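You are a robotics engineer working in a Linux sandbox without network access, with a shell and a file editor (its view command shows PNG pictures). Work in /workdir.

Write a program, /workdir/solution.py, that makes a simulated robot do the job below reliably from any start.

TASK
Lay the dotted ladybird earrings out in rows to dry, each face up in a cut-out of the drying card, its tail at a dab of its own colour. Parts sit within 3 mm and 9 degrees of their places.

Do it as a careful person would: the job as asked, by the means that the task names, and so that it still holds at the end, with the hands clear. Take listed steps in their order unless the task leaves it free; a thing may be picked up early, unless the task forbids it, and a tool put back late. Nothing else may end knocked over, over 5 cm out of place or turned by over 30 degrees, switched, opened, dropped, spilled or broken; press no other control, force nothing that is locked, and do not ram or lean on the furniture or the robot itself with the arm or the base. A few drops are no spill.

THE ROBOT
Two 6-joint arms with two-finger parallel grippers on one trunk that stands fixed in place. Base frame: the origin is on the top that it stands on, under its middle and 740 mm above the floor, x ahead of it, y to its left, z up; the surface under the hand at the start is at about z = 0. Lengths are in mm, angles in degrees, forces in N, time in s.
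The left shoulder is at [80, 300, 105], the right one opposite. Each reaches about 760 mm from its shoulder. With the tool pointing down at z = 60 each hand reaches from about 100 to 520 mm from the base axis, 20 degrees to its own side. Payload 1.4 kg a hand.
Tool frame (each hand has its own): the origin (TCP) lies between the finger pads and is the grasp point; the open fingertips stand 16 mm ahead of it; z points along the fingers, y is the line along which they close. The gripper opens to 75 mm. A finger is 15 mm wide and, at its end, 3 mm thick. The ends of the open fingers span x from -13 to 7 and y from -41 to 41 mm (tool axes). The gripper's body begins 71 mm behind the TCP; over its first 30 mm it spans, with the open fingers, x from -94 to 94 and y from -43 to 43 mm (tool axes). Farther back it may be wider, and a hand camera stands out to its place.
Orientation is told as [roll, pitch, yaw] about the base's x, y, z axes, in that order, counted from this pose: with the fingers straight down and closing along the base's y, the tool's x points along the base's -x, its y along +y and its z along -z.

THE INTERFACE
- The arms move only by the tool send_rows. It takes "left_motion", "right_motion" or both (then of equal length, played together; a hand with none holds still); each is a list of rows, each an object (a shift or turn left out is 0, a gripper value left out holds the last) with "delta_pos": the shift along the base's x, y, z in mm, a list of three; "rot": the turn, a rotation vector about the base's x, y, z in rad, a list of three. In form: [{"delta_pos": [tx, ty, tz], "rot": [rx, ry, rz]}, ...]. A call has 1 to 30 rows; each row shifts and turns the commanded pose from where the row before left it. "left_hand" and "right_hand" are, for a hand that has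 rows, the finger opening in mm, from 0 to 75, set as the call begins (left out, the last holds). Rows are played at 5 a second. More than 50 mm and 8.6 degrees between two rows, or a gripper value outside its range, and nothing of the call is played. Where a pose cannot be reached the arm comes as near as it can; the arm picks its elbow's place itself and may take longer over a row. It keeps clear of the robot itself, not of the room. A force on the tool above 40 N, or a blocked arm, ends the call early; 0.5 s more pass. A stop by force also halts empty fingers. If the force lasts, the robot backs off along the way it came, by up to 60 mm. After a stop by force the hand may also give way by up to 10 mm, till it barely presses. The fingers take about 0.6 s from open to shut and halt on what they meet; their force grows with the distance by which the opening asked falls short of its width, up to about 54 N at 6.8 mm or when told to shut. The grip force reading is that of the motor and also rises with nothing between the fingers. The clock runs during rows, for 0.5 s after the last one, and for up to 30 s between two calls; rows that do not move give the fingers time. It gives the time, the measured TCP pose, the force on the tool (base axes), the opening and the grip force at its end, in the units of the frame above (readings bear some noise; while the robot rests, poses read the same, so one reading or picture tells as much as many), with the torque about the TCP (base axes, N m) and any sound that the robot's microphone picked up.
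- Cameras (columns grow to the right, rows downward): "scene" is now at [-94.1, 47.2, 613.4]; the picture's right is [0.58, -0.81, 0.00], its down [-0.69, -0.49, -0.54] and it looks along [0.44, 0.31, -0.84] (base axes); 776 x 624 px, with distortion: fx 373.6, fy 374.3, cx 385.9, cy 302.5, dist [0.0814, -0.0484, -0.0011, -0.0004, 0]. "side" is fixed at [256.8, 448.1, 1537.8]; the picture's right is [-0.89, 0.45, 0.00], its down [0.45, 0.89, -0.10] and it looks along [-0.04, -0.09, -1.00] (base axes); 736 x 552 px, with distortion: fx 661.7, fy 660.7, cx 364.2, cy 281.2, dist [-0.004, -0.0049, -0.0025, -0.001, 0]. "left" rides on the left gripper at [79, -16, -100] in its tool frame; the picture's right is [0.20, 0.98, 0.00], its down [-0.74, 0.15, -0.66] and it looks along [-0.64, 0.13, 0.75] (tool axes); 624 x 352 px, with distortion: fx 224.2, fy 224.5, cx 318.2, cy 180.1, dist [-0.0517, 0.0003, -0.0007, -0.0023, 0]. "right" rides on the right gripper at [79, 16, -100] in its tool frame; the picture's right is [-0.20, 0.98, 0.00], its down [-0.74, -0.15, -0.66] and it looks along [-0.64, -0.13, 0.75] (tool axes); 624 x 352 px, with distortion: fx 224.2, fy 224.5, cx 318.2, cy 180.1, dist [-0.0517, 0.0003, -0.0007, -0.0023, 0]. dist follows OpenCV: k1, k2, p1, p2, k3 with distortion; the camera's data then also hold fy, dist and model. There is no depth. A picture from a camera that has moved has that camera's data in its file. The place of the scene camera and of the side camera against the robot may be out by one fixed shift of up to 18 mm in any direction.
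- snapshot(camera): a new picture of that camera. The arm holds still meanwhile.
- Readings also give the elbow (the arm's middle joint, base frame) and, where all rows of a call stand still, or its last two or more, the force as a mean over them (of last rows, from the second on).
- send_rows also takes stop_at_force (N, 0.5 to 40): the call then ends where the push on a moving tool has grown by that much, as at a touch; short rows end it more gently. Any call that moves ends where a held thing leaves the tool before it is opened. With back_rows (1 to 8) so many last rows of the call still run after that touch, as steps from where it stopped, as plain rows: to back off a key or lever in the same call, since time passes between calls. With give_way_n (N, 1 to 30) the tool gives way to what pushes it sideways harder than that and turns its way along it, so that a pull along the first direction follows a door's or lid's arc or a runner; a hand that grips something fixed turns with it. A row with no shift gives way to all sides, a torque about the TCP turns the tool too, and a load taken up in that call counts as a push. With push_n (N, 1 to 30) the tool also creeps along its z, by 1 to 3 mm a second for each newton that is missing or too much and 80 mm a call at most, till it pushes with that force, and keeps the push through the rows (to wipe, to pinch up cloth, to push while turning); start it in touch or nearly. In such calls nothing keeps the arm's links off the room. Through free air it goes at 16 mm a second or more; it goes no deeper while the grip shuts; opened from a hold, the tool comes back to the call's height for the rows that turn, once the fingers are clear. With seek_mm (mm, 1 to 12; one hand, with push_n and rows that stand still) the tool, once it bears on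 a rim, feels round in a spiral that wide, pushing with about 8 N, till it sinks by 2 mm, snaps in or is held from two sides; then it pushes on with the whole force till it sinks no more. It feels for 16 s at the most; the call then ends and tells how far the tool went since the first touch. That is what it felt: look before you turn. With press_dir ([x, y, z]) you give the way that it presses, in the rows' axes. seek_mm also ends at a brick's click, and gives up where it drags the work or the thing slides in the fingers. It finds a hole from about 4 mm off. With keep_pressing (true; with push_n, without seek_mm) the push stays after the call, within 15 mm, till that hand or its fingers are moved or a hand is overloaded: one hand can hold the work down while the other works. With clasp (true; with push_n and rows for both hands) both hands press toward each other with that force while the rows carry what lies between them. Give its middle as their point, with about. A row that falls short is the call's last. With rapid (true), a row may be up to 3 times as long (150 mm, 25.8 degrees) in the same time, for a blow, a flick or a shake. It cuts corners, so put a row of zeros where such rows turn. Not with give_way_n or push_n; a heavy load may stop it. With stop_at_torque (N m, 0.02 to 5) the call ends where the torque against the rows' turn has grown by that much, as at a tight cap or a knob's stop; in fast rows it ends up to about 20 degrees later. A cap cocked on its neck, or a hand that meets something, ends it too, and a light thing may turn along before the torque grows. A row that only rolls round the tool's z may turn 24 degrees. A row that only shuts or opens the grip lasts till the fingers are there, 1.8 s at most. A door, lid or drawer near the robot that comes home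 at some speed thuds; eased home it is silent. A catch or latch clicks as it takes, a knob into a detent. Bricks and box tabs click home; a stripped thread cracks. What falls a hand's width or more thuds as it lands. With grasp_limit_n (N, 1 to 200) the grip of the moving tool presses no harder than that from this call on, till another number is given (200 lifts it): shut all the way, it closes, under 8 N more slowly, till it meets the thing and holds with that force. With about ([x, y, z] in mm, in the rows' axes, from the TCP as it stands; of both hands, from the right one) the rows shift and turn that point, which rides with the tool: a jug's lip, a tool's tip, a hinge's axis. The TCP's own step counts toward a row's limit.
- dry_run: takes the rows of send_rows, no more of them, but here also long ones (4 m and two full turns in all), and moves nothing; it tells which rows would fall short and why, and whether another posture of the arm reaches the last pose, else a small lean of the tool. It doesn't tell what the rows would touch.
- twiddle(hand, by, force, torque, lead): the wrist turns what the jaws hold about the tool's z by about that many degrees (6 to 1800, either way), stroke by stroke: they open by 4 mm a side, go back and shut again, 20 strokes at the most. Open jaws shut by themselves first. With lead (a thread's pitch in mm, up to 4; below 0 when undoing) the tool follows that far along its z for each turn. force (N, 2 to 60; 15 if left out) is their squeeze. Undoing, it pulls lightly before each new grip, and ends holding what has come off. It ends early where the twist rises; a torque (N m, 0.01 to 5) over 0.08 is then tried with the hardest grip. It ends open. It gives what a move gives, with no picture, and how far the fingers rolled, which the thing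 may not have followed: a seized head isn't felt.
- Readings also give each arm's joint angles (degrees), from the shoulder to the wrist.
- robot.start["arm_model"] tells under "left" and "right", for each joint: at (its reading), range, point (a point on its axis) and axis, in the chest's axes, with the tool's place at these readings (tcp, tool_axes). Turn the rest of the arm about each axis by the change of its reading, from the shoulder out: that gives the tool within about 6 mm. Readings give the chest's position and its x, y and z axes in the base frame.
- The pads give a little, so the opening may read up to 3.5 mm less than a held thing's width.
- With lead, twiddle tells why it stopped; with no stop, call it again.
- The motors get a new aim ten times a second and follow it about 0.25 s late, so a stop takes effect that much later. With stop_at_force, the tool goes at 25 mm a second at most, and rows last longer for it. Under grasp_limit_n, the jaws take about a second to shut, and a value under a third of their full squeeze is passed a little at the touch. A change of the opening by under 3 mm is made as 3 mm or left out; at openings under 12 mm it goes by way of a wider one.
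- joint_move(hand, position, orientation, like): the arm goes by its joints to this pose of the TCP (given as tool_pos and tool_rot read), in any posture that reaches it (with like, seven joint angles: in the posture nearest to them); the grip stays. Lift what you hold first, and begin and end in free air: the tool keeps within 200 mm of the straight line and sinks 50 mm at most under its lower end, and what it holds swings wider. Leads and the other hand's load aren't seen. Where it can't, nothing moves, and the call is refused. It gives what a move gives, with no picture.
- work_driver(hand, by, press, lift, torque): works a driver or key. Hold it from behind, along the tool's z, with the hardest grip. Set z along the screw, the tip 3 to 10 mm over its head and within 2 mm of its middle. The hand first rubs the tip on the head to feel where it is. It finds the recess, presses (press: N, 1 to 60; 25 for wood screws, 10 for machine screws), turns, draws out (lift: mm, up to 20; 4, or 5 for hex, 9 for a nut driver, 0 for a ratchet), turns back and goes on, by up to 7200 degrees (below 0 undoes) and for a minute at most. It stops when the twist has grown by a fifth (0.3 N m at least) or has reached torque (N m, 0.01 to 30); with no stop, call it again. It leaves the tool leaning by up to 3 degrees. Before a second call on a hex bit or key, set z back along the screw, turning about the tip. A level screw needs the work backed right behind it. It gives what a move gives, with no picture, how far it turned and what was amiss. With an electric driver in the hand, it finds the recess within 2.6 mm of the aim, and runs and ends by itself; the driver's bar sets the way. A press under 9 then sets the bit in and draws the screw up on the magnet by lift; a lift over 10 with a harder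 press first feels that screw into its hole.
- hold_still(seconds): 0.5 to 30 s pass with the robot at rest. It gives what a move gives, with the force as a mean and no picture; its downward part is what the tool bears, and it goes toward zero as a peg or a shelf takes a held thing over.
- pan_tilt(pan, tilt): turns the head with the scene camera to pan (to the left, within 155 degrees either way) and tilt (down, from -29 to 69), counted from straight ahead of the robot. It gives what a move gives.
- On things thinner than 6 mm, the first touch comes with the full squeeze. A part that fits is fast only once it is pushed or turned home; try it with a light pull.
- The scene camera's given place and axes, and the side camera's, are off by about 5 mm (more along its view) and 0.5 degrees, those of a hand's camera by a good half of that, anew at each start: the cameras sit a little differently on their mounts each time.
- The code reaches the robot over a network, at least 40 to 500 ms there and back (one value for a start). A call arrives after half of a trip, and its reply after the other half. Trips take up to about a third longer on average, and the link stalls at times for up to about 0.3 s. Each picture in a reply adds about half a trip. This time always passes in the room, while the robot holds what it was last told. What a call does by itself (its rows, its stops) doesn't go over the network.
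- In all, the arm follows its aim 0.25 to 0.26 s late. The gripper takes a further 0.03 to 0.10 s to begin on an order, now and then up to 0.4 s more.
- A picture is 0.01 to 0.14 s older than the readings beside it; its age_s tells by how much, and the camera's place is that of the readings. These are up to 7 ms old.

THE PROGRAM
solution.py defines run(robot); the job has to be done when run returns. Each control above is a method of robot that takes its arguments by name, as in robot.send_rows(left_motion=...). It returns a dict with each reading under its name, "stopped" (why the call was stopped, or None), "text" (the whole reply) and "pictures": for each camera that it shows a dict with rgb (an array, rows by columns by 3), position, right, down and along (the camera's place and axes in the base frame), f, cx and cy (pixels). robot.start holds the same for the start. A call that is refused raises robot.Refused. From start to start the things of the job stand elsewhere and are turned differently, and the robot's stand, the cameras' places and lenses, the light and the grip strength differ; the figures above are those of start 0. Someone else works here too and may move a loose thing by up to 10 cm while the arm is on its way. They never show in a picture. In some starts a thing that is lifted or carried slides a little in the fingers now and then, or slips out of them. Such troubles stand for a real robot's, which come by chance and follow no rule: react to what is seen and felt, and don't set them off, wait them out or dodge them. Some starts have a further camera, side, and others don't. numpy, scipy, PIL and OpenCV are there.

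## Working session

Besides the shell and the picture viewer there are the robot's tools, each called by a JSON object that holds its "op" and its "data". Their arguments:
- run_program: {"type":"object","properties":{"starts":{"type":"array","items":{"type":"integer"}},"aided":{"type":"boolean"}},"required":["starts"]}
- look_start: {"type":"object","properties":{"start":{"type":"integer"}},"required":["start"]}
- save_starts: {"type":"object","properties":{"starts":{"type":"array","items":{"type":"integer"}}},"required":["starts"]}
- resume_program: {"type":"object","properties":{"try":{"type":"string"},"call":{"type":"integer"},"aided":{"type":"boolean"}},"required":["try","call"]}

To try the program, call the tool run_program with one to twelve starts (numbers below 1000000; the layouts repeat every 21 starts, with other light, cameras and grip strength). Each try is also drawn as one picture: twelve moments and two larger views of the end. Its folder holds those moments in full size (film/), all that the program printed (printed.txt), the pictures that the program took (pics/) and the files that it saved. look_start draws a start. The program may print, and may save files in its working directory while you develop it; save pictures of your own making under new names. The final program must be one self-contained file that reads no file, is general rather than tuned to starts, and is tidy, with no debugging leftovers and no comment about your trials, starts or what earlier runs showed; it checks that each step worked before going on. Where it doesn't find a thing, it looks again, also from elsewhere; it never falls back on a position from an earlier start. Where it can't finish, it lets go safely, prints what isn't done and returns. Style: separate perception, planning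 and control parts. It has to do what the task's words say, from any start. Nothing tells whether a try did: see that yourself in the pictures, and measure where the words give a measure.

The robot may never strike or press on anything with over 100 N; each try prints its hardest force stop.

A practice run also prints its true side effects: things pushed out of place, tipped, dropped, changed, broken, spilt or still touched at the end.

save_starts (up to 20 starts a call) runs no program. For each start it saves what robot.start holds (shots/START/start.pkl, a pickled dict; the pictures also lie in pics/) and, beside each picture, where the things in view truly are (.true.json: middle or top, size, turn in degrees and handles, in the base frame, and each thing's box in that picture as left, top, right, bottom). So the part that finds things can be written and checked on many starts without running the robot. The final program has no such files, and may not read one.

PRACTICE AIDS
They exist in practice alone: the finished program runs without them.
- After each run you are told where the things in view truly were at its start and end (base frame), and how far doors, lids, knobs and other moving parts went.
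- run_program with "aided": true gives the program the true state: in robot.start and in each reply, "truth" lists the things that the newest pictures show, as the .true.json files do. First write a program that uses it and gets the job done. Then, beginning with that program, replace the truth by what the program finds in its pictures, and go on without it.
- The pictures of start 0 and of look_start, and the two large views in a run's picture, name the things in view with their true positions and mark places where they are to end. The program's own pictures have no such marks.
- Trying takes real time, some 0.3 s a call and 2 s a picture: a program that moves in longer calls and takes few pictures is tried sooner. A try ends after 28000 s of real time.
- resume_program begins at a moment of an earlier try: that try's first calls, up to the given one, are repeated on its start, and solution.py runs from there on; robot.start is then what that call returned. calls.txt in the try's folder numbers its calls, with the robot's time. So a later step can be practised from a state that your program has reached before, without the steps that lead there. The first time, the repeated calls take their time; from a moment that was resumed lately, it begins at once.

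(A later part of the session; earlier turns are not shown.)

View /workdir/dev/a.png

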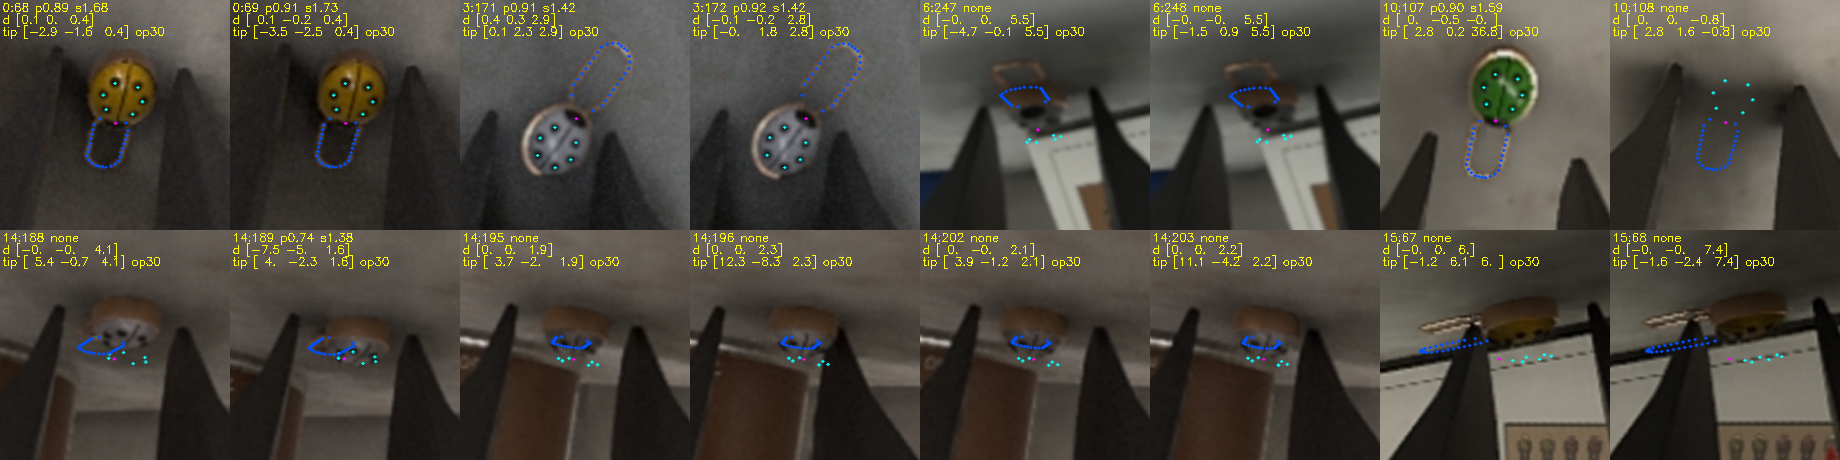

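```bash
cd /workdir; wc -l src/*; cat src/00_head* src/50_plan*
```

```text
    17 src/00_head.py
   287 src/10_geometry.py
    59 src/15_hand.py
   174 src/20_card.py
   191 src/30_earring.py
   138 src/35_room.py
   110 src/40_model.py
   187 src/45_scene.py
   361 src/50_plan.py
   209 src/60_control.py
   400 src/70_job.py
  2133 total
"""Lay the ladybird earrings into the cut-outs of the drying card.

Parts: geometry, perception, planning, control and the job that ties them together.
Lengths are in mm and angles in radians unless a name says otherwise.
"""
from contextlib import suppress
from copy import copy
from dataclasses import dataclass

import cv2
import numpy as np
from scipy import ndimage
from scipy.optimize import least_squares
from scipy.spatial.distance import cdist
from scipy.spatial.transform import Rotation

rad = np.radians


# ======================================================================================
# Planning
# ======================================================================================

WIDE_OPEN, OPEN = 75.0, 30.0
HOVER, DROP = 36.0, SLOT_DEPTH + 2.0
HOME, UPRIGHT, PARK = rad(np.array([(0, -20, 110, 82, 0, 0), (0, -36, 88, 10, 0, 0), (0, -50, 58, 10, 0, 0)]))
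BARRED = 1000.0               # the cost from which a posture may not be used


def grasp_pose(turn, pitch):
    """The tool in an earring's frame, with the lowest part of the fingertips beside the body's middle."""
    turn, pitch = np.broadcast_arrays(turn, pitch)
    axes = axis_turn(2, turn) @ axis_turn(1, pitch) @ TOOL_DOWN
    along = -4.5 * np.clip(pitch / rad(15), -1, 1)
    anchor = TIP + along[..., None] * (1, 0, 0)
    height = (6.2 - np.abs(along)) * np.abs(np.sin(pitch))
    return pose(axes, height[..., None] * (0, 0, 1) - (axes @ anchor[..., None])[..., 0])


def grasp_choices():
    """All grasps of the body, what each costs to pick with, and what more to seat with.

    Midway between across and lengthwise, the oval body would be squeezed out of the fingers.
    """
    end, skew, pitch = (grid.ravel() for grid in np.meshgrid(
        (0, 180), (0, 13, -13, 26, -26, 39, -39, 66, -66, 78, -78, 90), (0, 10, -10, 20, -20, 29, -29, 33, -38, -45)))
    askew = np.minimum((skew / 22) ** 2, 3.5 + ((90 - np.abs(skew)) / 22) ** 2)
    picking = askew + (pitch / 20) ** 2 + np.sqrt(askew) * np.abs(pitch) / 27
    seating = (skew / 16) ** 2 + (np.minimum(pitch, 0) / 13) ** 2 + (np.maximum(pitch, 0) / 30) ** 2
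    return grasp_pose(rad(end + skew), rad(pitch)), picking, np.where((np.abs(skew) < 45) & (pitch > -30), seating, np.inf)


GRASPS, PICK_COSTS, SEAT_COSTS = grasp_choices()
LOOP = np.array([23.0, 0.0, 0.0])
LOOP_GRIPS = pose(place=LOOP) @ grasp_pose(rad(np.arange(0, 360, 15))[:, None], rad([20, 29, 33])).reshape(-1, 4, 4)
EARRING_SPHERES = np.array([(-1.5, 0, 0, 10), (2.5, 0, 0, 10), (18, 0, -3, 6), (27, 0, -3, 6)], float)


def nearness(clearance, least, ample, scale):
    """A cost that starts below the ample clearance and bars what is below the least."""
    return (np.maximum(ample - clearance, 0) / scale) ** 2 + BARRED * (clearance < least)


def evenly(kinematics, path):
    """A dense path thinned out to one posture a row, slower toward its ends."""
    tools = kinematics.tool(path)
    steps = pose_step(inverse(tools[:-1]) @ tools[1:])
    rows = np.max([np.linalg.norm(steps[:, :3], axis=1) / 34, np.linalg.norm(steps[:, 3:], axis=1) / rad(6.5),
                   np.abs(np.diff(path, axis=0)).max(1) / rad(6.5)], 0)
    along = np.r_[0, np.cumsum(rows + 1e-6)]
    inner = np.linspace(0, along[-1], int(along[-1]) + 2)
    stops = np.r_[0.4 * inner[1], inner[1:-1], along[-1] - 0.4 * inner[1], along[-1]]
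    return np.stack([np.interp(stops, along, joint) for joint in path.T], -1)


@dataclass
class Transfer:
    """One move of an earring: into a cut-out, or to a spot on the table where it is easier to take."""
    arm: object
    grasp: np.ndarray
    cost: float
    slot: int = None
    spot: np.ndarray = None
    dragged: bool = False     # whether it is drawn along by its hook instead of being lifted


class Planner:
    """Chooses postures and paths that keep clear of the robot, the room and the work."""

    RELAY_COST, DRAG_COST, SWITCH_COST = 4.0, 7.0, 3.0
    VIEW_SHIFTS = np.array([(x, y, 0.0) for x, ys in ((0, (0, 60, -60, 110, -110)), (45, (0, 70, -70)), (-70, (0,)))
                            for y in ys])
    VIA_LEAST = np.r_[-np.pi, 130, HOVER + CARD_TOP, rad([135, -35, -110])]
    VIA_MOST = np.r_[np.pi, 470, 220, rad([215, 35, 110])]
    VIA_SPREAD = np.r_[rad(14), 60, 35, rad([14, 12, 35])]

    def __init__(self, scene, arms):
        self.scene, self.arms = scene, arms
        self.rng = np.random.default_rng(0)
        self.failures = []

    def avoid(self, arm, links, cost=12):
        """Note a posture at which something went wrong."""
        self.failures.append((arm, links, cost))

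    @staticmethod
    def bulk(arm, joints, opening):
        """Centres and radii of the spheres that fill hand, wrist and forearm, in that order."""
        _, fore, wrist, tool = arm.kinematics.frames(joints)
        parts = ((tool, hand_spheres(opening, arm.model.mount[:3, 3])), (wrist, WRIST_SPHERES), (fore, FORE_SPHERES))
        return (np.concatenate([apply(frame, spheres[:, :3]) for frame, spheres in parts], -2),
                np.concatenate([spheres[:, 3] for _, spheres in parts]))

    def robot_clearance(self, arm, links, opening):
        """How near the arm comes to itself, the stands, the mast and the other, parked arm."""
        centres, radii = self.bulk(arm, links, opening)
        count = len(radii) - len(FORE_SPHERES) - 2
        hand = apply(inverse(arm.kinematics.frames(links)[0]), centres[:, :count])
        own = np.minimum(to_segment(hand, *UPPER_ARM[:2]) - UPPER_ARM[2],
                         np.linalg.norm(hand, axis=-1) - SHOULDER_RADIUS) - radii[:count]
        other = next(each for each in self.arms if each is not arm).kinematics
        capsules = [MAST, MAST_FOOT, *arm_capsules(other, PARK)[:4]]
        for foot in (each.kinematics.base * (1, 1, 0) for each in self.arms):
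            capsules += [(foot + STAND[0], foot + STAND[1], STAND[2]), (foot + (0, 0, 104), foot + (0, 0, 106), 57.0)]
        gaps = np.min([to_segment(centres, a, b) - radius for a, b, radius in capsules], 0) - radii
        return np.minimum(own.min(-1), gaps.min(-1))

    def work_clearance(self, centres, radii, spare):
        """How near the hand comes to the card, the earrings but the spare one, and the table."""
        bottoms = centres[..., 2] - radii
        clearance = bottoms[:, FINGERTIP_SPHERES:].min(-1) - 4
        poses, spheres = np.nonzero(bottoms < 26)
        points = centres[poses, spheres]
        gaps = to_box(apply(inverse(self.scene.card), points) + (0, 0, 20), np.r_[CARD_HALF, 20])
        gaps[(spheres < FINGERTIP_SPHERES) & (gaps > -2.5 + radii[spheres]) & (points[:, 2] > CARD_TOP)] = np.inf
        lumps = apply(self.scene.others(spare), EARRING_SPHERES[:, :3])
        for lump, radius in zip(np.moveaxis(lumps, 1, 0), EARRING_SPHERES[:, 3]):
            gaps = np.minimum(gaps, cdist(points, lump).min(-1, initial=np.inf) - radius)
        np.minimum.at(clearance, poses, gaps - radii[spheres])
        return clearance

    def risk(self, arm, links, opening=OPEN, spare=None):
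        """A cost for how near these postures come to the joints' ends and to obstacles."""
        slack = arm.kinematics.slack(links)
        risks, usable = np.full(slack.shape, np.inf), slack > rad(1.5)
        links = links[usable]
        centres, radii = self.bulk(arm, arm.model.true_joints(links), opening)
        centres = apply(arm.model.stand, centres)
        doubt = 0.0 if arm.calibrated else 25.0
        room = self.scene.room
        risks[usable] = (nearness(np.degrees(slack[usable]), 4, 10, 3)
                         + nearness(self.robot_clearance(arm, links, opening), -2, 22, 6)
                         + nearness((room.wall_clearance(centres) - radii).min(-1) - doubt, 2, 35, 7)
                         + nearness((room.clearance(centres) - radii).min(-1) - doubt, -25, 30, 9)
                         + nearness(self.work_clearance(centres, radii, spare), -np.inf, 5, 1.5))
        for failed_arm, failed, cost in self.failures:
            if failed_arm is arm:
                risks[usable] += cost * np.exp(-((links - failed) ** 2).sum(-1) / rad(14) ** 2)
        return risks

    def grasp_risk(self, arm, tools, spare):
        """The risk of coming down to these tool poses from above."""
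        links = arm.model.solve(np.array([tools, raised(tools, HOVER)]))
        reach = np.linalg.norm(tools[..., :2, 3] - arm.kinematics.base[:2], axis=-1)
        return self.risk(arm, links, OPEN, spare).max(0) + (reach / 400) ** 4

    def switch_cost(self, arm):
        return self.SWITCH_COST * (arm.parked + (not arm.calibrated))

    def pick_costs(self, earring, places):
        """For each arm, the cost of each grasp of the earring if it lay at these places."""
        return np.array([self.grasp_risk(arm, places[..., None, :, :] @ GRASPS, earring) + PICK_COSTS
                         + self.switch_cost(arm) for arm in self.arms])

    def transfer(self, earring):
        """The best next transfer that takes this earring toward a cut-out of its colour, or None."""
        picks = self.pick_costs(earring, earring.place)
        on_table = earring.place[2, 3] == 0
        drag_cost = self.DRAG_COST * (1 + earring.handled / 3)
        if on_table and picks.min() > drag_cost:
            drag = self.drag(earring, drag_cost)
            if drag.cost < min(picks.min(), BARRED):
                return drag
        slots = self.scene.open_slots(earring.colour)
        seats = raised(self.scene.card @ SEATS[slots], DROP)[:, None] @ GRASPS
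        puts = [self.grasp_risk(arm, seats, earring) + SEAT_COSTS for arm in self.arms]
        options = []
        if on_table:
            for arm, pick, put in zip(self.arms, picks, puts):
                slot, grasp = np.unravel_index(np.argmin(pick + put), put.shape)
                options.append(Transfer(arm, GRASPS[grasp], (pick + put)[slot, grasp], slot=slots[slot]))
        relay_cost = self.RELAY_COST * (1 + earring.handled)
        if all(option.cost > picks.min() + np.min(puts) + relay_cost for option in options):
            options += self.relays(earring, picks, [put.min(0) + PICK_COSTS for put in puts], relay_cost)
        return min((option for option in options if option.cost < BARRED), key=lambda o: o.cost, default=None)

    def drag(self, earring, drag_cost):
        """The best way to draw the earring along with the shut fingertips in its hook, counting the next pick.

        The wrist has to lead, or the fingertips would dig into the table.
        """
        ways = axis_turn(2, rad([-40, -20, 0, 20, 40]))[:, :, 0]
        spots = earring.place @ pose(place=40 * ways)
        cramped = self.elbow_room(apply(spots, EARRING_SPHERES[:, :3]), earring).min(1) < 6
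        onward = self.pick_costs(earring, spots).min((0, 2)) + BARRED * cramped + (ways[:, 1] / 0.6) ** 2
        leads = ways @ (apply(LOOP_GRIPS, -WRIST_TO_TCP[None])[:, 0] - LOOP).T
        options = []
        for arm in self.arms:
            risks = self.grasp_risk(arm, np.array([earring.place, *spots])[:, None] @ LOOP_GRIPS, earring)
            total = np.maximum(risks[0], risks[1:]) + onward[:, None] + BARRED * (leads < 15)
            spot, grip = np.unravel_index(total.argmin(), total.shape)
            cost = total[spot, grip] + drag_cost + self.switch_cost(arm)
            options.append(Transfer(arm, LOOP_GRIPS[grip], cost, spot=spots[spot], dragged=True))
        return min(options, key=lambda option: option.cost)

    def relays(self, earring, picks, puts, relay_cost):
        """For each arm, the best way to lay the earring where it can be taken for its cut-out."""
        spots = self.free_spots(earring, 40)
        carry = (apart(spots, earring.place) + apart(spots, self.scene.card)) / 400

        def costs(arm, grasp_costs):
            best = np.argsort(grasp_costs)[:4]
            best = best[grasp_costs[best] < BARRED]
            table = np.full((len(spots), len(GRASPS)), np.inf)
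            table[:, best] = self.grasp_risk(arm, spots[:, None] @ GRASPS[best], earring) + grasp_costs[best]
            return table

        onward = [costs(arm, put).min(1) for arm, put in zip(self.arms, puts)]
        options = []
        for arm, pick in zip(self.arms, picks):
            rest = np.min([cost + self.SWITCH_COST * (other is not arm) for other, cost in zip(self.arms, onward)], 0)
            total = costs(arm, pick) + (rest + carry + relay_cost)[:, None]
            if total.size:
                spot, grasp = np.unravel_index(total.argmin(), total.shape)
                options.append(Transfer(arm, GRASPS[grasp], total[spot, grasp], spot=spots[spot]))
        return options

    def from_stands(self, points):
        return np.min([to_box((points - arm.kinematics.base)[..., :2], PLATE_HALF) for arm in self.arms], 0)

    def elbow_room(self, points, earring):
        """How much bare table there is round these points, this earring aside."""
        room = self.scene.room
        others = np.linalg.norm(points[..., None, :] - self.scene.others(earring)[:, :3, 3], axis=-1)
        return np.min([self.scene.from_card(points), room.clearance(points) - 15, room.wall_clearance(points) - 40,
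                       others.min(-1, initial=np.inf) - 15, self.from_stands(points)], 0)

    def free_spots(self, earring, count):
        """Poses on roomy parts of the table, spread out from near the earring, in all turns."""
        points = np.mgrid[120:500:20, -700:700:20, 0:1].reshape(3, -1).T.astype(float)
        points = points[~self.scene.unseen[self.scene.room.top.cells(points)]]
        room = self.elbow_room(points, earring)
        points = points[room > min(50, np.percentile(room, 97))]
        ends = np.array([earring.place[:3, 3], self.scene.card[:3, 3]])
        chosen = []
        for point in points[np.argsort(cdist(points, ends) @ (1.0, 0.7))]:
            if len(chosen) < count and all(np.linalg.norm(point - other) > 50 for other in chosen):
                chosen.append(point)
        x, y, _ = np.array(chosen).T[..., None]
        return flat_pose(x, y, rad(np.arange(0, 360, 24))).reshape(-1, 4, 4)

    def resting_spot(self, arm, earring, held):
        """The best place nearby to put a held earring down."""
        spots = self.free_spots(earring, 25)
        costs = self.grasp_risk(arm, spots @ inverse(held), earring) + apart(spots, arm.tool) / 100
        return spots[costs.argmin()]

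    def in_sight(self, arm, cameras, points):
        """Which of the points the arm's camera has well in view from these poses."""
        seen = apply(inverse(cameras), points)
        clear = (np.abs(seen[..., :2]) < seen[..., 2:] * (1.15, 0.62)).all(-1)
        clear[clear] = ~hand_cover(arm.model.mount, OPEN, 3.0)(seen[clear])
        lines = points + np.multiply.outer(np.linspace(0.05, 1, 10), cameras[..., None, :3, 3] - points)
        for base in (each.kinematics.base for each in self.arms):
            clear &= to_segment(lines, base * (1, 1, 0), base).min(0) > SHOULDER_RADIUS + 6
        return clear

    def view(self, arm, place, heights):
        """The cost, the tool pose and the risk of this arm's best view of a place from one of these heights."""
        turn, pitch, height, shift = (grid.ravel() for grid in np.meshgrid(
            rad(np.arange(0, 360, 20)), rad([-30, -15, 0, 15, 30]), heights, np.arange(len(self.VIEW_SHIFTS))))
        shift = self.VIEW_SHIFTS[shift]
        tools = flat_pose(*place[:2], turn, place[2] + height) @ pose(place=shift) @ grasp_pose(0.0, pitch)
        links = arm.model.solve(tools)
        links[~self.in_sight(arm, tools @ arm.model.mount, place[None] + DOME_MIDDLE)[:, 0]] = np.nan
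        risks = self.risk(arm, links)
        costs = (risks + ((pitch - rad(8)) / rad(22)) ** 2 + np.abs(height - heights[0]) / 25
                 + (shift ** 2).sum(1) / 50 ** 2
                 + 0.5 * np.nan_to_num(np.abs(links - (HOME if arm.parked else arm.links)).max(1))
                 + np.linalg.norm(place[:2] - arm.kinematics.base[:2]) / 100 + self.switch_cost(arm))
        return costs.min(), tools[costs.argmin()], risks[costs.argmin()]

    def remoteness(self, points):
        """The distance from the nearest arm, counted longer for an arm that isn't at work."""
        return np.min([np.linalg.norm((points - arm.kinematics.base)[..., :2], axis=-1) + 100 * self.switch_cost(arm)
                       for arm in self.arms], 0)

    def urgency(self, earring):
        """A rank for which earring to go on with: those already looked at, then the near ones."""
        place = earring.place[:3, 3]
        return earring.handled > 3, not earring.checked, self.scene.from_card(place)[0] > 340, self.remoteness(place)

    def lookouts(self):
        """Points to search with a hand's camera: those that the scene camera can't see, and all."""
        room = self.scene.room
        points = room.top.points[::6, ::6].reshape(-1, 3) * (1, 1, 0)
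        reach = cdist(points, [arm.kinematics.base * (1, 1, 0) for arm in self.arms]).min(1)
        from_card = self.scene.from_card(points)
        points = points[room.is_table(points) & (self.from_stands(points) > 8) & (reach > 62) & (reach < 560)
                        & (to_segment(points, *MAST_FOOT[:2]) > MAST_FOOT[2] + 25) & (from_card > 8) & (from_card < 400)]
        return points[self.scene.unseen[room.top.cells(points)]], points

    def next_lookout(self, points):
        return points[np.argmin(self.remoteness(points) + self.scene.from_card(points))]

    def tightest(self, arm, path, opening):
        """The index of the posture on a path that comes nearest to the robot itself."""
        return self.robot_clearance(arm, path, opening).argmin()

    def card_views(self, arm, count):
        """Safe tool poses, as unlike as can be, from which the hand's camera sees the card well."""
        size, card = 3000, self.scene.card
        turns = axis_turn(2, self.rng.uniform(-np.pi, np.pi, size))
        leans = step_pose(np.c_[np.zeros((size, 3)), self.rng.uniform(-1, 1, (size, 2)) * rad(22), np.zeros(size)])
        places = card[:3, 3] + np.c_[self.rng.normal(0, 110, (size, 2)), self.rng.uniform(70, 125, size)]
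        tools = pose(turns, places) @ leans @ pose(TOOL_DOWN)
        links = arm.model.solve(tools)
        edges = apply(inverse(tools @ arm.model.mount) @ card, EDGE_POINTS[::8])
        shown = (np.abs(edges[..., :2]) < edges[..., 2:] * (1.3, 0.72)).all(-1)
        sight = (shown * np.minimum(220 / np.linalg.norm(edges, axis=-1), 1) ** 2).mean(1)
        costs = self.risk(arm, links, WIDE_OPEN) + 12 * np.maximum(0.6 - sight, 0)
        pool = np.argsort(costs)[:max(4 * count, int((costs < 1).sum()))]
        pool = pool[costs[pool] < BARRED]
        chosen = list(pool[:1])
        while 0 < len(chosen) < count:
            chosen.append(pool[cdist(links[pool], links[chosen]).min(1).argmax()])
        return tools[sorted(chosen, key=lambda index: links[index, 5])]

    def route(self, arm, goal, opening):
        """Link angles, one a row, along a clear way to the goal links; None if none is found."""
        kinematics = arm.kinematics
        ends = np.array([arm.links, goal])
        first, last = kinematics.stance(ends)
        end_risks = self.risk(arm, ends, opening)
        if not end_risks[1] < BARRED:
            return None
        allowed = np.interp(np.arange(1, 31), (0, 8, 22, 30), (min(end_risks[0], 2 * BARRED), 0, 0, end_risks[1]))
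        allowed[:4] = min(end_risks[0], 2 * BARRED)

        def paths_by(vias, count):
            corners = np.concatenate([np.tile(first, (len(vias), 1, 1)), vias, np.tile(last, (len(vias), 1, 1))], 1)
            stances = np.linspace(corners[:, :-1], corners[:, 1:], count + 1, axis=2)[:, :, 1:]
            return kinematics.posture(stances.reshape(len(vias), -1, 6))

        def judge(vias):
            paths = paths_by(vias, 10)
            risks = self.risk(arm, paths, opening)
            excess = np.maximum(risks - allowed, 0).max(1)
            length = np.nan_to_num(np.linalg.norm(np.diff(paths, axis=1) * (2, 2, 2, 1, 1, 0.7), axis=-1)).sum(1)
            height = (arm.held is not None) * vias[..., 2].max(1) / 20
            return excess, excess + 2 * np.minimum(risks, BARRED).mean(1) + length + height

        best = np.linspace(first, last, 4)[1:3].clip(self.VIA_LEAST, self.VIA_MOST)
        (excess,), (cost,) = judge(best[None])
        spread = self.VIA_SPREAD
        for _ in range(7):
            if excess < 1:
                break
            noise = 0.7 * (self.rng.normal(size=(70, 2, 6)) + self.rng.normal(size=(70, 1, 6)))
            vias = (best + spread * noise).clip(self.VIA_LEAST, self.VIA_MOST)
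            excesses, costs = judge(vias)
            if costs.min() < cost:
                best, excess, cost = vias[costs.argmin()], excesses[costs.argmin()], costs.min()
            if cost < BARRED:
                spread = 0.7 * spread
        if not excess < 25:
            return None
        return evenly(kinematics, np.vstack([arm.links, paths_by(best[None], 40)[0]]))
```

```bash
cd /workdir; cat src/60_control*
```

```text
# ======================================================================================
# Control
# ======================================================================================

class Setback(Exception):
    """A step didn't work out."""


class Unreachable(Setback):
    """A move was left out, as the arm can't make it."""


class Halted(Setback):
    """A move ended early."""


class Blocked(Halted):
    """A move ended early on meeting something or on losing what was held."""


class Arm:
    """Moves one arm to true poses, making up for the friction in its joints.

    A joint follows its command only once that is ahead by more than its lag; with the command
    midway between the two lags it rests without creeping.
    """

    LAG = rad(np.array([[-0.68, -1.6, -1.05, -0.78, -0.8, -0.62], [0.68, 1.05, 1.05, 0.78, 0.8, 0.62]]))
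    PULSE_GAIN = np.array([0.85, 0.9, 0.95, 0.42, 0.48, 0.48])
    PULSE_SCATTER = rad(np.array([0.12, 0.2, 0.2, 0.1, 0.06, 0.09]))
    ROW_SHIFT, ROW_TURN, CALL_ROWS = 45.0, rad(8), 30

    def __init__(self, robot, hand):
        self.robot, self.hand = robot, hand
        self.model = ArmModel(robot.start, hand)
        self.kinematics = self.model.kinematics
        self.lag = self.LAG.copy()
        self.parked = self.calibrated = False
        self.held = None                      # the pose, in the tool frame, of the earring in the fingers
        self.note(robot.start)
        self.command = self.read

    def note(self, reply):
        self.read = self.kinematics.joints(read_tool(reply, self.hand))
        self.opening = reply[self.hand + "_opening"]

    @property
    def links(self):
        return self.model.links(self.read, self.command)

    @property
    def tool(self):
        return self.model.tool(self.links)

    def look(self):
        """A picture from the hand's camera, with its true pose."""
        picture = Picture(self.robot.snapshot(camera=self.hand)["pictures"][self.hand])
        self.read = self.kinematics.joints(picture.read_pose @ inverse(self.model.read_mount))
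        picture.pose = self.tool @ self.model.mount
        picture.hidden = hand_cover(self.model.mount, self.opening)
        return picture

    def rows(self, commands):
        """The rows that lead from the last command through these."""
        tools = self.kinematics.tool(np.vstack([self.command, commands]))
        return [{"delta_pos": (b - a)[:3, 3].tolist(), "rot": pose_step(b @ inverse(a))[3:].tolist()}
                for a, b in zip(tools, tools[1:])]

    def subdivided(self, commands):
        """These joint commands, within the joints' ranges and with more between those too far apart for a row."""
        steps, last = [], self.command
        for command in np.clip(commands, self.kinematics.low + rad(0.5), self.kinematics.high - rad(0.5)):
            ends = self.kinematics.tool(np.array([last, command]))
            step = pose_step(inverse(ends[0]) @ ends[1])
            count = int(max(np.linalg.norm(step[:3]) / self.ROW_SHIFT, np.linalg.norm(step[3:]) / self.ROW_TURN)) + 1
            steps += list(np.linspace(last, command, count + 1)[1:])
            last = command
        return np.array(steps)

    def rehearse(self, commands):
        chosen = np.unique(np.linspace(0, len(commands) - 1, self.CALL_ROWS).round().astype(int))
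        if "would fall short" in self.robot.dry_run(**{self.hand + "_motion": self.rows(commands[chosen])})["text"]:
            raise Unreachable("the arm would fall short")

    def play(self, commands, opening=None, rehearse=False):
        """Send the rows for these joint commands, after a dry run if asked."""
        if not np.isfinite(commands).all():
            raise Unreachable("the pose is out of reach")
        fingers = {} if opening is None else {self.hand + "_hand": float(opening)}
        commands = self.subdivided(commands)
        if rehearse:
            self.rehearse(commands)
        for part in np.split(commands, range(self.CALL_ROWS, len(commands), self.CALL_ROWS)):
            reply = self.robot.send_rows(**{self.hand + "_motion": self.rows(part)}, **fingers)
            self.command = part[-1]
            self.note(reply)
            if reply["stopped"] or "out of reach" in reply["text"]:
                self.command = self.read
                raise Blocked(reply["stopped"]) if reply["stopped"] else Halted("the arm fell short")

    def follow(self, path, opening=None, rehearse=False):
        """Go through these link angles, one a row, and come to rest at the last."""
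        start, middle = self.links, self.lag.mean(0)
        steps = np.diff(np.vstack([start, path]), axis=0)
        ways = np.where(np.abs(steps) > rad(0.01), np.sign(steps), 0)
        commands = path + middle + ways * (self.lag[1] - middle)
        self.play([*commands, *[commands[-1]] * 3, path[-1] + middle], opening, rehearse)
        self.learn(ways[-1], self.links - path[-1], 0.25)

    def glide(self, links, opening=None):
        """Turn all joints evenly to these link angles."""
        self.follow(evenly(self.kinematics, np.linspace(self.links, links, 40)), opening)

    def slide(self, tool, step=12.0, rehearse=False):
        """Go along a straight line to a true tool pose."""
        start = self.tool
        way = pose_step(inverse(start) @ tool)
        count = int(max(np.linalg.norm(way[:3]) / step, np.linalg.norm(way[3:]) / rad(0.4 * step))) + 1
        self.follow(self.model.solve(start @ step_pose(np.arange(1, count + 1)[:, None] / count * way)),
                    rehearse=rehearse)

    def swing(self, joints):
        """Go by the joints to a posture that lies in the arm's own plane, straight ahead."""
        tool = self.kinematics.tool(joints)
        turn = Rotation.from_matrix(tool[:3, :3] @ TOOL_DOWN).as_euler("xyz", degrees=True)
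        shoulder, elbow, pitch = np.degrees(joints[1:4]).tolist()
        self.robot.joint_move(hand=self.hand, position=tool[:3, 3].tolist(), orientation=turn.tolist(),
                              like=[0.0, shoulder, 0.0, elbow, pitch, 90.0, 0.0])
        self.command = self.read = joints

    def park(self):
        """From HOME, raise the arm out of the scene camera's view of the table."""
        self.glide(UPRIGHT)
        self.swing(PARK)
        self.parked = True

    def unpark(self):
        self.swing(UPRIGHT)
        self.parked = False
        self.glide(HOME)

    def pulse(self, step):
        """Move the links by a small step, with one row beyond their lags."""
        start, middle = self.links, self.lag.mean(0)
        lag, half = self.lag[1] - middle, np.abs(step) / self.PULSE_GAIN / 2
        height = np.sign(step) * (lag + half + np.sqrt(half * (half + 2 * lag)))
        self.play([start + middle + height] + [start + middle + step] * 2)
        self.learn(np.sign(step), (self.links - start - step) / self.PULSE_GAIN, 0.2)

    def learn(self, ways, overshoot, rate):
        """Adjust the lags of the joints that moved by how far they overshot."""
        for side, way in enumerate((-1, 1)):
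            lag = self.lag[side] - rate * (ways == way) * np.clip(overshoot, -rad(0.8), rad(0.8))
            self.lag[side] = np.clip(lag, self.LAG[side] - rad(0.5), self.LAG[side] + rad(0.5))

    def miss(self, links, grip, goal):
        """The shift and turn, in the goal's axes, by which the frame grip of the tool misses its goal."""
        return pose_step(inverse(goal) @ self.model.tool(links) @ grip)

    def fine_step(self, grip, goal, tolerance):
        """The step of those joints that promise to bring the miss down farthest."""
        trials = self.links + np.vstack([np.zeros(6), 1e-4 * np.eye(6)])
        misses = self.miss(trials, grip, goal) / tolerance
        effects = (misses[1:] - misses[0]).T / 1e-4
        scatter = ((effects * self.PULSE_SCATTER) ** 2).sum(0)
        best = (np.inf, None)
        for code in range(1, 64):
            used = (code >> np.arange(6)) & 1 > 0
            step = np.zeros(6)
            step[used] = np.linalg.lstsq(effects[:, used], -misses[0], rcond=None)[0]
            cost = ((misses[0] + effects @ step) ** 2).sum() + scatter[used].sum()
            best = min(best, (cost, step), key=lambda entry: entry[0])
        return best[1] * min(1.0, rad(2.5) / max(np.abs(best[1]).max(), 1e-9))

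    def settle(self, aim, tolerance, tries):
        """Pulse a frame of the tool to its goal, both as aim gives them; returns the last miss in
        units of the tolerance, which is eased for the later tries."""
        for attempt in range(tries + 1):
            grip, goal = aim()
            miss = np.abs(self.miss(self.links, grip, goal) / tolerance).max()
            if miss <= max(1.0, 0.5 + attempt / tries) or attempt == tries:
                return miss
            self.pulse(self.fine_step(grip, goal, tolerance))

    def touch_down(self, tool, press=4.0, tries=4):
        """Sink straight to a true tool pose and on, until the fingertips rest on something."""
        lag = self.lag.copy()
        for _ in range(tries):
            tool = raised(tool, -press)
            try:
                self.slide(tool, 6.0)
            except Blocked:
                return
            self.lag = lag.copy()
            if self.tool[2, 3] - tool[2, 3] > 0.6 * press:
                self.play([self.links + lag.mean(0)] * 2)
                return
        raise Setback("nothing to rest the fingers on")

    def scrape(self, shift, press=1.0):
        """Draw the fingertips along what they rest on."""
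        lag = self.lag.copy()
        self.slide(pose(place=(*shift, -press)) @ self.tool, 5.0)
        self.lag = lag

    def set_fingers(self, opening):
        self.play([self.command] * 3, opening)
```

```bash
cd /workdir; cat src/70_job*
```

```text
# ======================================================================================
# The job
# ======================================================================================

class Job:
    """Takes the earrings to the card colour by colour, checking each step."""

    HEAD_POSES = ((50, 58), (0, 60), (-50, 58))
    VIEW_HEIGHTS = ((45.0, 80.0, 130.0), (120.0, 80.0, 170.0))
    PICK_TOLERANCE = np.r_[1.5, 1.5, 2.5, rad([2, 2, 2.5])]
    SEAT_TOLERANCE = np.r_[0.4, 0.4, 1.1, rad([2.5, 2.5, 1.0])]
    DRIFT = pose(place=(0.55, 0.0, 0.0))      # of an earring from the fingers to its rest, in the tool frame
    MOST_TURNS, MOST_HANDLINGS = 150, 10

    def __init__(self, robot):
        self.robot = robot
        self.arms = [Arm(robot, hand) for hand in ("left", "right")]
        self.scene = Scene()
        self.planner = Planner(self.scene, self.arms)
        self.turns = 0

    # ---- looking -----------------------------------------------------------------------

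    def scene_picture(self, data):
        picture = Picture(data)
        picture.pose = self.scene.head.camera(picture.read_pose)
        capsules = [MAST] + [capsule for arm in self.arms for capsule in arm_capsules(arm.kinematics, arm.links)]
        picture.hidden = robot_cover(picture.pose, capsules, [arm.kinematics.base for arm in self.arms])
        self.scene.balance(picture, "scene")
        return picture

    def look_round(self):
        """Scene pictures of the whole table, from which the card's place is brought up to date."""
        for shift in (0, 20, -20):
            pictures = []
            for pan, tilt in self.HEAD_POSES:
                self.robot.pan_tilt(pan=pan + shift, tilt=tilt)
                pictures.append(self.scene_picture(self.robot.snapshot(camera="scene")["pictures"]["scene"]))
            if self.scene.find_card(pictures):
                return pictures
        raise Setback("the card isn't to be seen")

    def survey(self, extra=()):
        for arm in self.arms:
            self.park(arm)
        self.scene.survey(self.look_round(), extra)

    def look(self, arm):
        picture = arm.look()
        self.scene.balance(picture, arm.hand)
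        return picture

    def look_at(self, place, heights, most_risk=BARRED):
        """Bring a hand's camera over a place; returns that arm and its picture."""
        (_, tool, risk), arm = min(((self.planner.view(arm, place, heights), arm) for arm in self.arms),
                                   key=lambda entry: entry[0][0])
        if not risk < most_risk:
            raise Unreachable("there is no safe view of that place")
        if arm.parked or not arm.calibrated:
            self.use(arm)
            tool = self.planner.view(arm, place, heights)[1]
        self.go(arm, tool)
        return arm, self.look(arm)

    def inspect(self, earring):
        """See how an earring lies, and strike it off the list if it is seated or isn't there."""
        for heights in self.VIEW_HEIGHTS:
            _, picture = self.look_at(earring.place[:3, 3], heights)
            slot = self.scene.slot_under(earring)
            if slot is not None and self.scene.is_seated(picture, self.card_in(picture), slot):
                self.scene.loose.remove(earring)
                self.scene.filled[slot] = True
                return
            if self.scene.find_earring(picture, earring):
                return
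        self.scene.loose.remove(earring)
        self.scene.false_spots.append(earring.place)
        self.scene.scan(picture, earring.place[:3, 3])

    def card_in(self, picture, held=None):
        """The card's pose in a hand's picture, where it has to be near its last place."""
        before, card = self.scene.card, self.scene.track_card(picture, held)
        if card is None or not same_place(before, card):
            raise Setback("the card has been moved")
        return card

    # ---- moving ------------------------------------------------------------------------

    def reach(self, arm, links, opening):
        """Go along a clear way to these link angles."""
        for _ in range(3):
            path = self.planner.route(arm, links, opening)
            if path is not None:
                try:
                    return arm.follow(path, opening if arm.held is None else None, rehearse=True)
                except Unreachable:
                    self.planner.avoid(arm, path[self.planner.tightest(arm, path, opening)])
        self.planner.avoid(arm, links)
        raise Unreachable("no clear way was found")

    def go(self, arm, tool, opening=OPEN):
        self.reach(arm, arm.model.solve(tool), opening)

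    def sink(self, arm, tool, step=12.0):
        """Come straight down to a tool pose, if a dry run allows it."""
        try:
            arm.slide(tool, step, rehearse=True)
        except Unreachable:
            self.planner.avoid(arm, arm.links)
            raise

    def rise(self, arm):
        """Lift the fingertips clear of the work."""
        height = apply(arm.tool, TIP[None])[0, 2]
        if height < HOVER - 3:
            arm.slide(raised(arm.tool, HOVER + CARD_TOP / 2 - height))

    def park(self, arm):
        for tries_left in (2, 1, 0):
            try:
                if not arm.parked:
                    self.rise(arm)
                    self.reach(arm, HOME, OPEN)
                    arm.park()
            except Setback:
                self.planner.avoid(arm, arm.links)
                if not tries_left:
                    raise

    def use(self, arm):
        """Make this the working arm, with the other one out of its way."""
        if arm.parked and not all(each.parked for each in self.arms):
            self.survey()
        for _ in range(3):
            if not arm.calibrated:
                self.calibrate(arm)
        if not arm.calibrated:
            raise Setback(f"the {arm.hand} hand's place can't be told from the card")
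        if arm.parked:
            arm.unpark()

    def calibrate(self, arm):
        """Learn where a hand truly is from views of the card, which has to lie still meanwhile."""
        card, views, pictures = self.scene.card, [], []
        arm.model.adopt(ArmModel.USUAL)
        if arm.parked:
            arm.unpark()
        for tool in self.planner.card_views(arm, 11):
            try:
                self.go(arm, tool, WIDE_OPEN)
            except Unreachable:
                continue
            pictures.append(self.look(arm))
            seen = self.scene.sight_card(pictures[-1], search=len(views) < 3)
            if seen is not None:
                views.append((arm.read, arm.command, seen))
                arm.model.calibrate(views, card)
        steady = len(views) >= 6
        if steady:
            fingertips = find_fingertips(pictures, arm.model.mount, arm.opening)
            steady = np.sort(arm.model.calibrate(views, card, fingertips))[-2] < 3
        self.survey()
        arm.calibrated = steady and same_place(card, self.scene.card)

    # ---- handling ----------------------------------------------------------------------

    def come_over(self, arm, earring, grasp):
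        """Bring the fingers over an earring for this grasp; returns whether it lies as planned for."""
        planned = earring.place
        self.go(arm, raised(planned @ grasp, HOVER))
        if not self.scene.find_earring(self.look(arm), earring):
            self.planner.avoid(arm, arm.links, 3)
        return earring.checked and same_place(planned, earring.place, 10, rad(8))

    def come_down(self, arm, place, grasp):
        """Rest the fingertips at a grasp of an earring's place; returns that place at the height felt."""
        self.sink(arm, raised(place @ grasp, 4))
        arm.settle(lambda: (inverse(grasp), raised(place, 4)), self.PICK_TOLERANCE, 6)
        arm.touch_down(place @ grasp)
        return raised(place, arm.miss(arm.links, inverse(grasp), place)[2])

    def pick(self, arm, earring, grasp):
        """Close the fingers on the earring below them and lift it."""
        place = earring.place
        for _ in range(2):
            place = self.come_down(arm, place, grasp)
            picture = self.look(arm)
            fit = fit_lying(picture, place, earring.colour, 5, rad([-8, -4, 0, 4, 8]))
            if fit is not None:
                place = picture.pose @ fit.seen
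            elif place[2, 3] > earring.place[2, 3] + 5:
                raise Setback("the fingers don't come down beside the earring")
            if np.all(np.abs(arm.miss(arm.links, inverse(grasp), place)[:2]) < 3):
                break
            arm.slide(raised(arm.tool, 4))
        else:
            raise Setback("the fingers don't come to the earring's middle")
        held = inverse(arm.tool) @ place
        held[1, 3] = 0.0
        arm.set_fingers(0.0)
        arm.held = held
        if not 12 < arm.opening < 25:
            raise Setback("the fingers didn't close on the earring")
        arm.slide(raised(arm.tool, HOVER))
        held = fit_held(self.look(arm), arm.model.mount, arm.held, earring.colour)
        if held is not None:
            arm.held = held

    def drag(self, arm, earring, grip, spot):
        """Draw the earring below the fingers toward a spot by its hook."""
        arm.set_fingers(0.0)
        self.come_down(arm, earring.place, grip)
        arm.scrape((spot - earring.place)[:2, 3])
        earring.place = spot
        self.rise(arm)

    def seat(self, arm, earring, slot):
        """Line the held earring up over its cut-out, let it drop in and check how it lies."""
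        def aim():
            picture = self.look(arm)
            held = fit_held(picture, arm.model.mount, arm.held, earring.colour)
            if held is None or not same_place(inverse(arm.held) @ held, np.eye(4), 1.2, rad(5)):
                raise Setback("the earring has slid in the fingers")
            return self.DRIFT @ arm.held, raised(self.card_in(picture, arm.tool @ arm.held) @ SEATS[slot], DROP)

        self.go(arm, raised(self.scene.card @ SEATS[slot] @ inverse(arm.held), DROP + 22))
        self.sink(arm, raised(aim()[1] @ inverse(arm.held), 1.5), 8.0)
        if arm.settle(aim, self.SEAT_TOLERANCE, 14) > 2:
            self.scene.reopen(slot)
            raise Setback("the earring doesn't come to its cut-out")
        self.let_go(arm, earring)
        picture = self.look(arm)
        if self.scene.is_seated(picture, self.card_in(picture), slot):
            self.scene.loose.remove(earring)
            self.scene.filled[slot] = True

    def put_down(self, arm, earring, spot):
        tool = spot @ inverse(arm.held)
        self.go(arm, raised(tool, HOVER))
        self.sink(arm, raised(tool, 4))
        arm.touch_down(tool)
        self.let_go(arm, earring)

    def let_go(self, arm, earring):
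        earring.place, earring.checked = self.scene.resting(arm.tool @ arm.held), False
        arm.held = None
        arm.set_fingers(OPEN)
        arm.slide(raised(arm.tool, HOVER))

    def handle(self, earring):
        """Take one step with this earring: look at it, or move it toward its cut-out."""
        if not earring.checked:
            return self.inspect(earring)
        transfer = self.planner.transfer(earring)
        if transfer is None:
            earring.handled = self.MOST_HANDLINGS
        elif transfer.arm.parked:
            self.use(transfer.arm)
        elif self.come_over(transfer.arm, earring, transfer.grasp):
            earring.handled, earring.checked = earring.handled + 1, False
            self.carry_out(transfer, earring)

    def carry_out(self, transfer, earring):
        if transfer.dragged:
            return self.drag(transfer.arm, earring, transfer.grasp, transfer.spot)
        self.pick(transfer.arm, earring, transfer.grasp)
        if transfer.slot is None:
            self.put_down(transfer.arm, earring, transfer.spot)
        else:
            self.seat(transfer.arm, earring, transfer.slot)

    def empty_hand(self, arm, earring):
        """Put down what a hand holds, on a free part of the table if that can be reached."""
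        for _ in range(3):
            if arm.held is None or arm.opening < 12:
                break
            with suppress(Setback):
                self.rise(arm)
                self.reach(arm, HOME, OPEN)
                self.look_round()
            try:
                self.put_down(arm, earring, self.planner.resting_spot(arm, earring, arm.held))
            except Setback:
                self.planner.avoid(arm, arm.links)
        if arm.held is not None:
            self.let_go(arm, earring)

    def attempt(self, step, *arguments, earring=None):
        """Take a step; after a setback, empty the hand and, unless a move was merely left out, look round anew."""
        try:
            step(*arguments)
        except (Setback, self.robot.Refused) as setback:
            if earring is not None:
                earring.handled += 1
            harmless = isinstance(setback, Unreachable)
            for arm in (arm for arm in self.arms if not arm.parked):
                if not harmless:
                    self.planner.avoid(arm, arm.links, 12 if isinstance(setback, Halted) else 2)
                self.empty_hand(arm, earring)
                with suppress(Setback):
                    self.rise(arm)
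            if harmless:
                return
            self.survey()
        self.turns += 1

    # ---- the whole ---------------------------------------------------------------------

    def candidates(self, colour):
        return [earring for earring in self.scene.loose
                if earring.colour == colour and earring.handled < self.MOST_HANDLINGS]

    def search(self, colour):
        """Look for a missing earring with the scene camera, then with the hands."""
        self.survey()
        for points in self.planner.lookouts():
            while len(points) and not self.candidates(colour):
                place = self.planner.next_lookout(points)
                distances = np.linalg.norm(points - place, axis=1)
                done = distances < 30
                with suppress(Unreachable):
                    arm, picture = self.look_at(place, self.VIEW_HEIGHTS[1], 14)
                    self.scene.scan(picture, place)
                    done |= (distances < 125) & self.planner.in_sight(arm, picture.pose, points)
                points = points[~done]

    def lay_out(self, colour):
        """Fill the cut-outs of one colour."""
        searches = 0
        while self.scene.open_slots(colour).size and self.turns < self.MOST_TURNS:
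            earring = min(self.candidates(colour), key=self.planner.urgency, default=None)
            seen = sum(each.checked and each.colour == colour for each in self.scene.loose)
            if earring is not None:
                self.attempt(self.handle, earring, earring=earring)
            elif searches < 2 and seen < self.scene.open_slots(colour).size:
                searches += 1
                self.attempt(self.search, colour)
            else:
                return

    def check_slots(self, due):
        """Look at the first of these filled cut-outs and its neighbours, and strike them off."""
        near = [slot for slot in due if apart(SEATS[slot], SEATS[due[0]]) < 50]
        _, picture = self.look_at((self.scene.card @ SEATS[near])[:, :3, 3].mean(0), self.VIEW_HEIGHTS[0])
        card = self.card_in(picture)
        for slot in near:
            due.remove(slot)
            if not self.scene.is_seated(picture, card, slot):
                self.scene.reopen(slot)

    def check_card(self):
        """Look once more at every filled cut-out."""
        due = list(np.flatnonzero(self.scene.filled))
        for _ in range(len(due) + 2):
            if due:
                self.attempt(self.check_slots, due)

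    def work(self):
        first = self.scene_picture(self.robot.start["pictures"]["scene"])
        for arm in self.arms:
            arm.glide(np.r_[arm.links[0], HOME[1:]], OPEN)
            arm.glide(HOME)
            arm.park()
        self.survey([first])
        self.attempt(self.use, min(self.arms, key=lambda arm: apart(pose(place=arm.kinematics.base), self.scene.card)))
        for _ in range(3):
            for earring in self.scene.loose:
                earring.handled = min(earring.handled, self.MOST_HANDLINGS - 4)
            for colour in range(len(COLOURS)):
                self.lay_out(colour)
            self.check_card()
            if self.scene.filled.all():
                break

    def stand_down(self):
        """Put down what a hand still holds and take the hands clear, as far as that can be done."""
        for arm in self.arms:
            with suppress(Setback, self.robot.Refused):
                if arm.held is not None:
                    self.empty_hand(arm, Earring(arm.tool @ arm.held, 0))
                self.park(arm)

    def report(self):
        missing = [COLOURS[dab] if dab >= 0 else "unknown" for dab in self.scene.dabs[~self.scene.filled]]
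        if missing:
            print("Not done: no earring was seated at these dabs:", ", ".join(missing))
        else:
            print("All earrings lie in their cut-outs.")


def run(robot):
    job = Job(robot)
    try:
        job.work()
    except (Setback, robot.Refused) as trouble:
        print("Stopped early:", trouble)
    job.stand_down()
    job.report()
```

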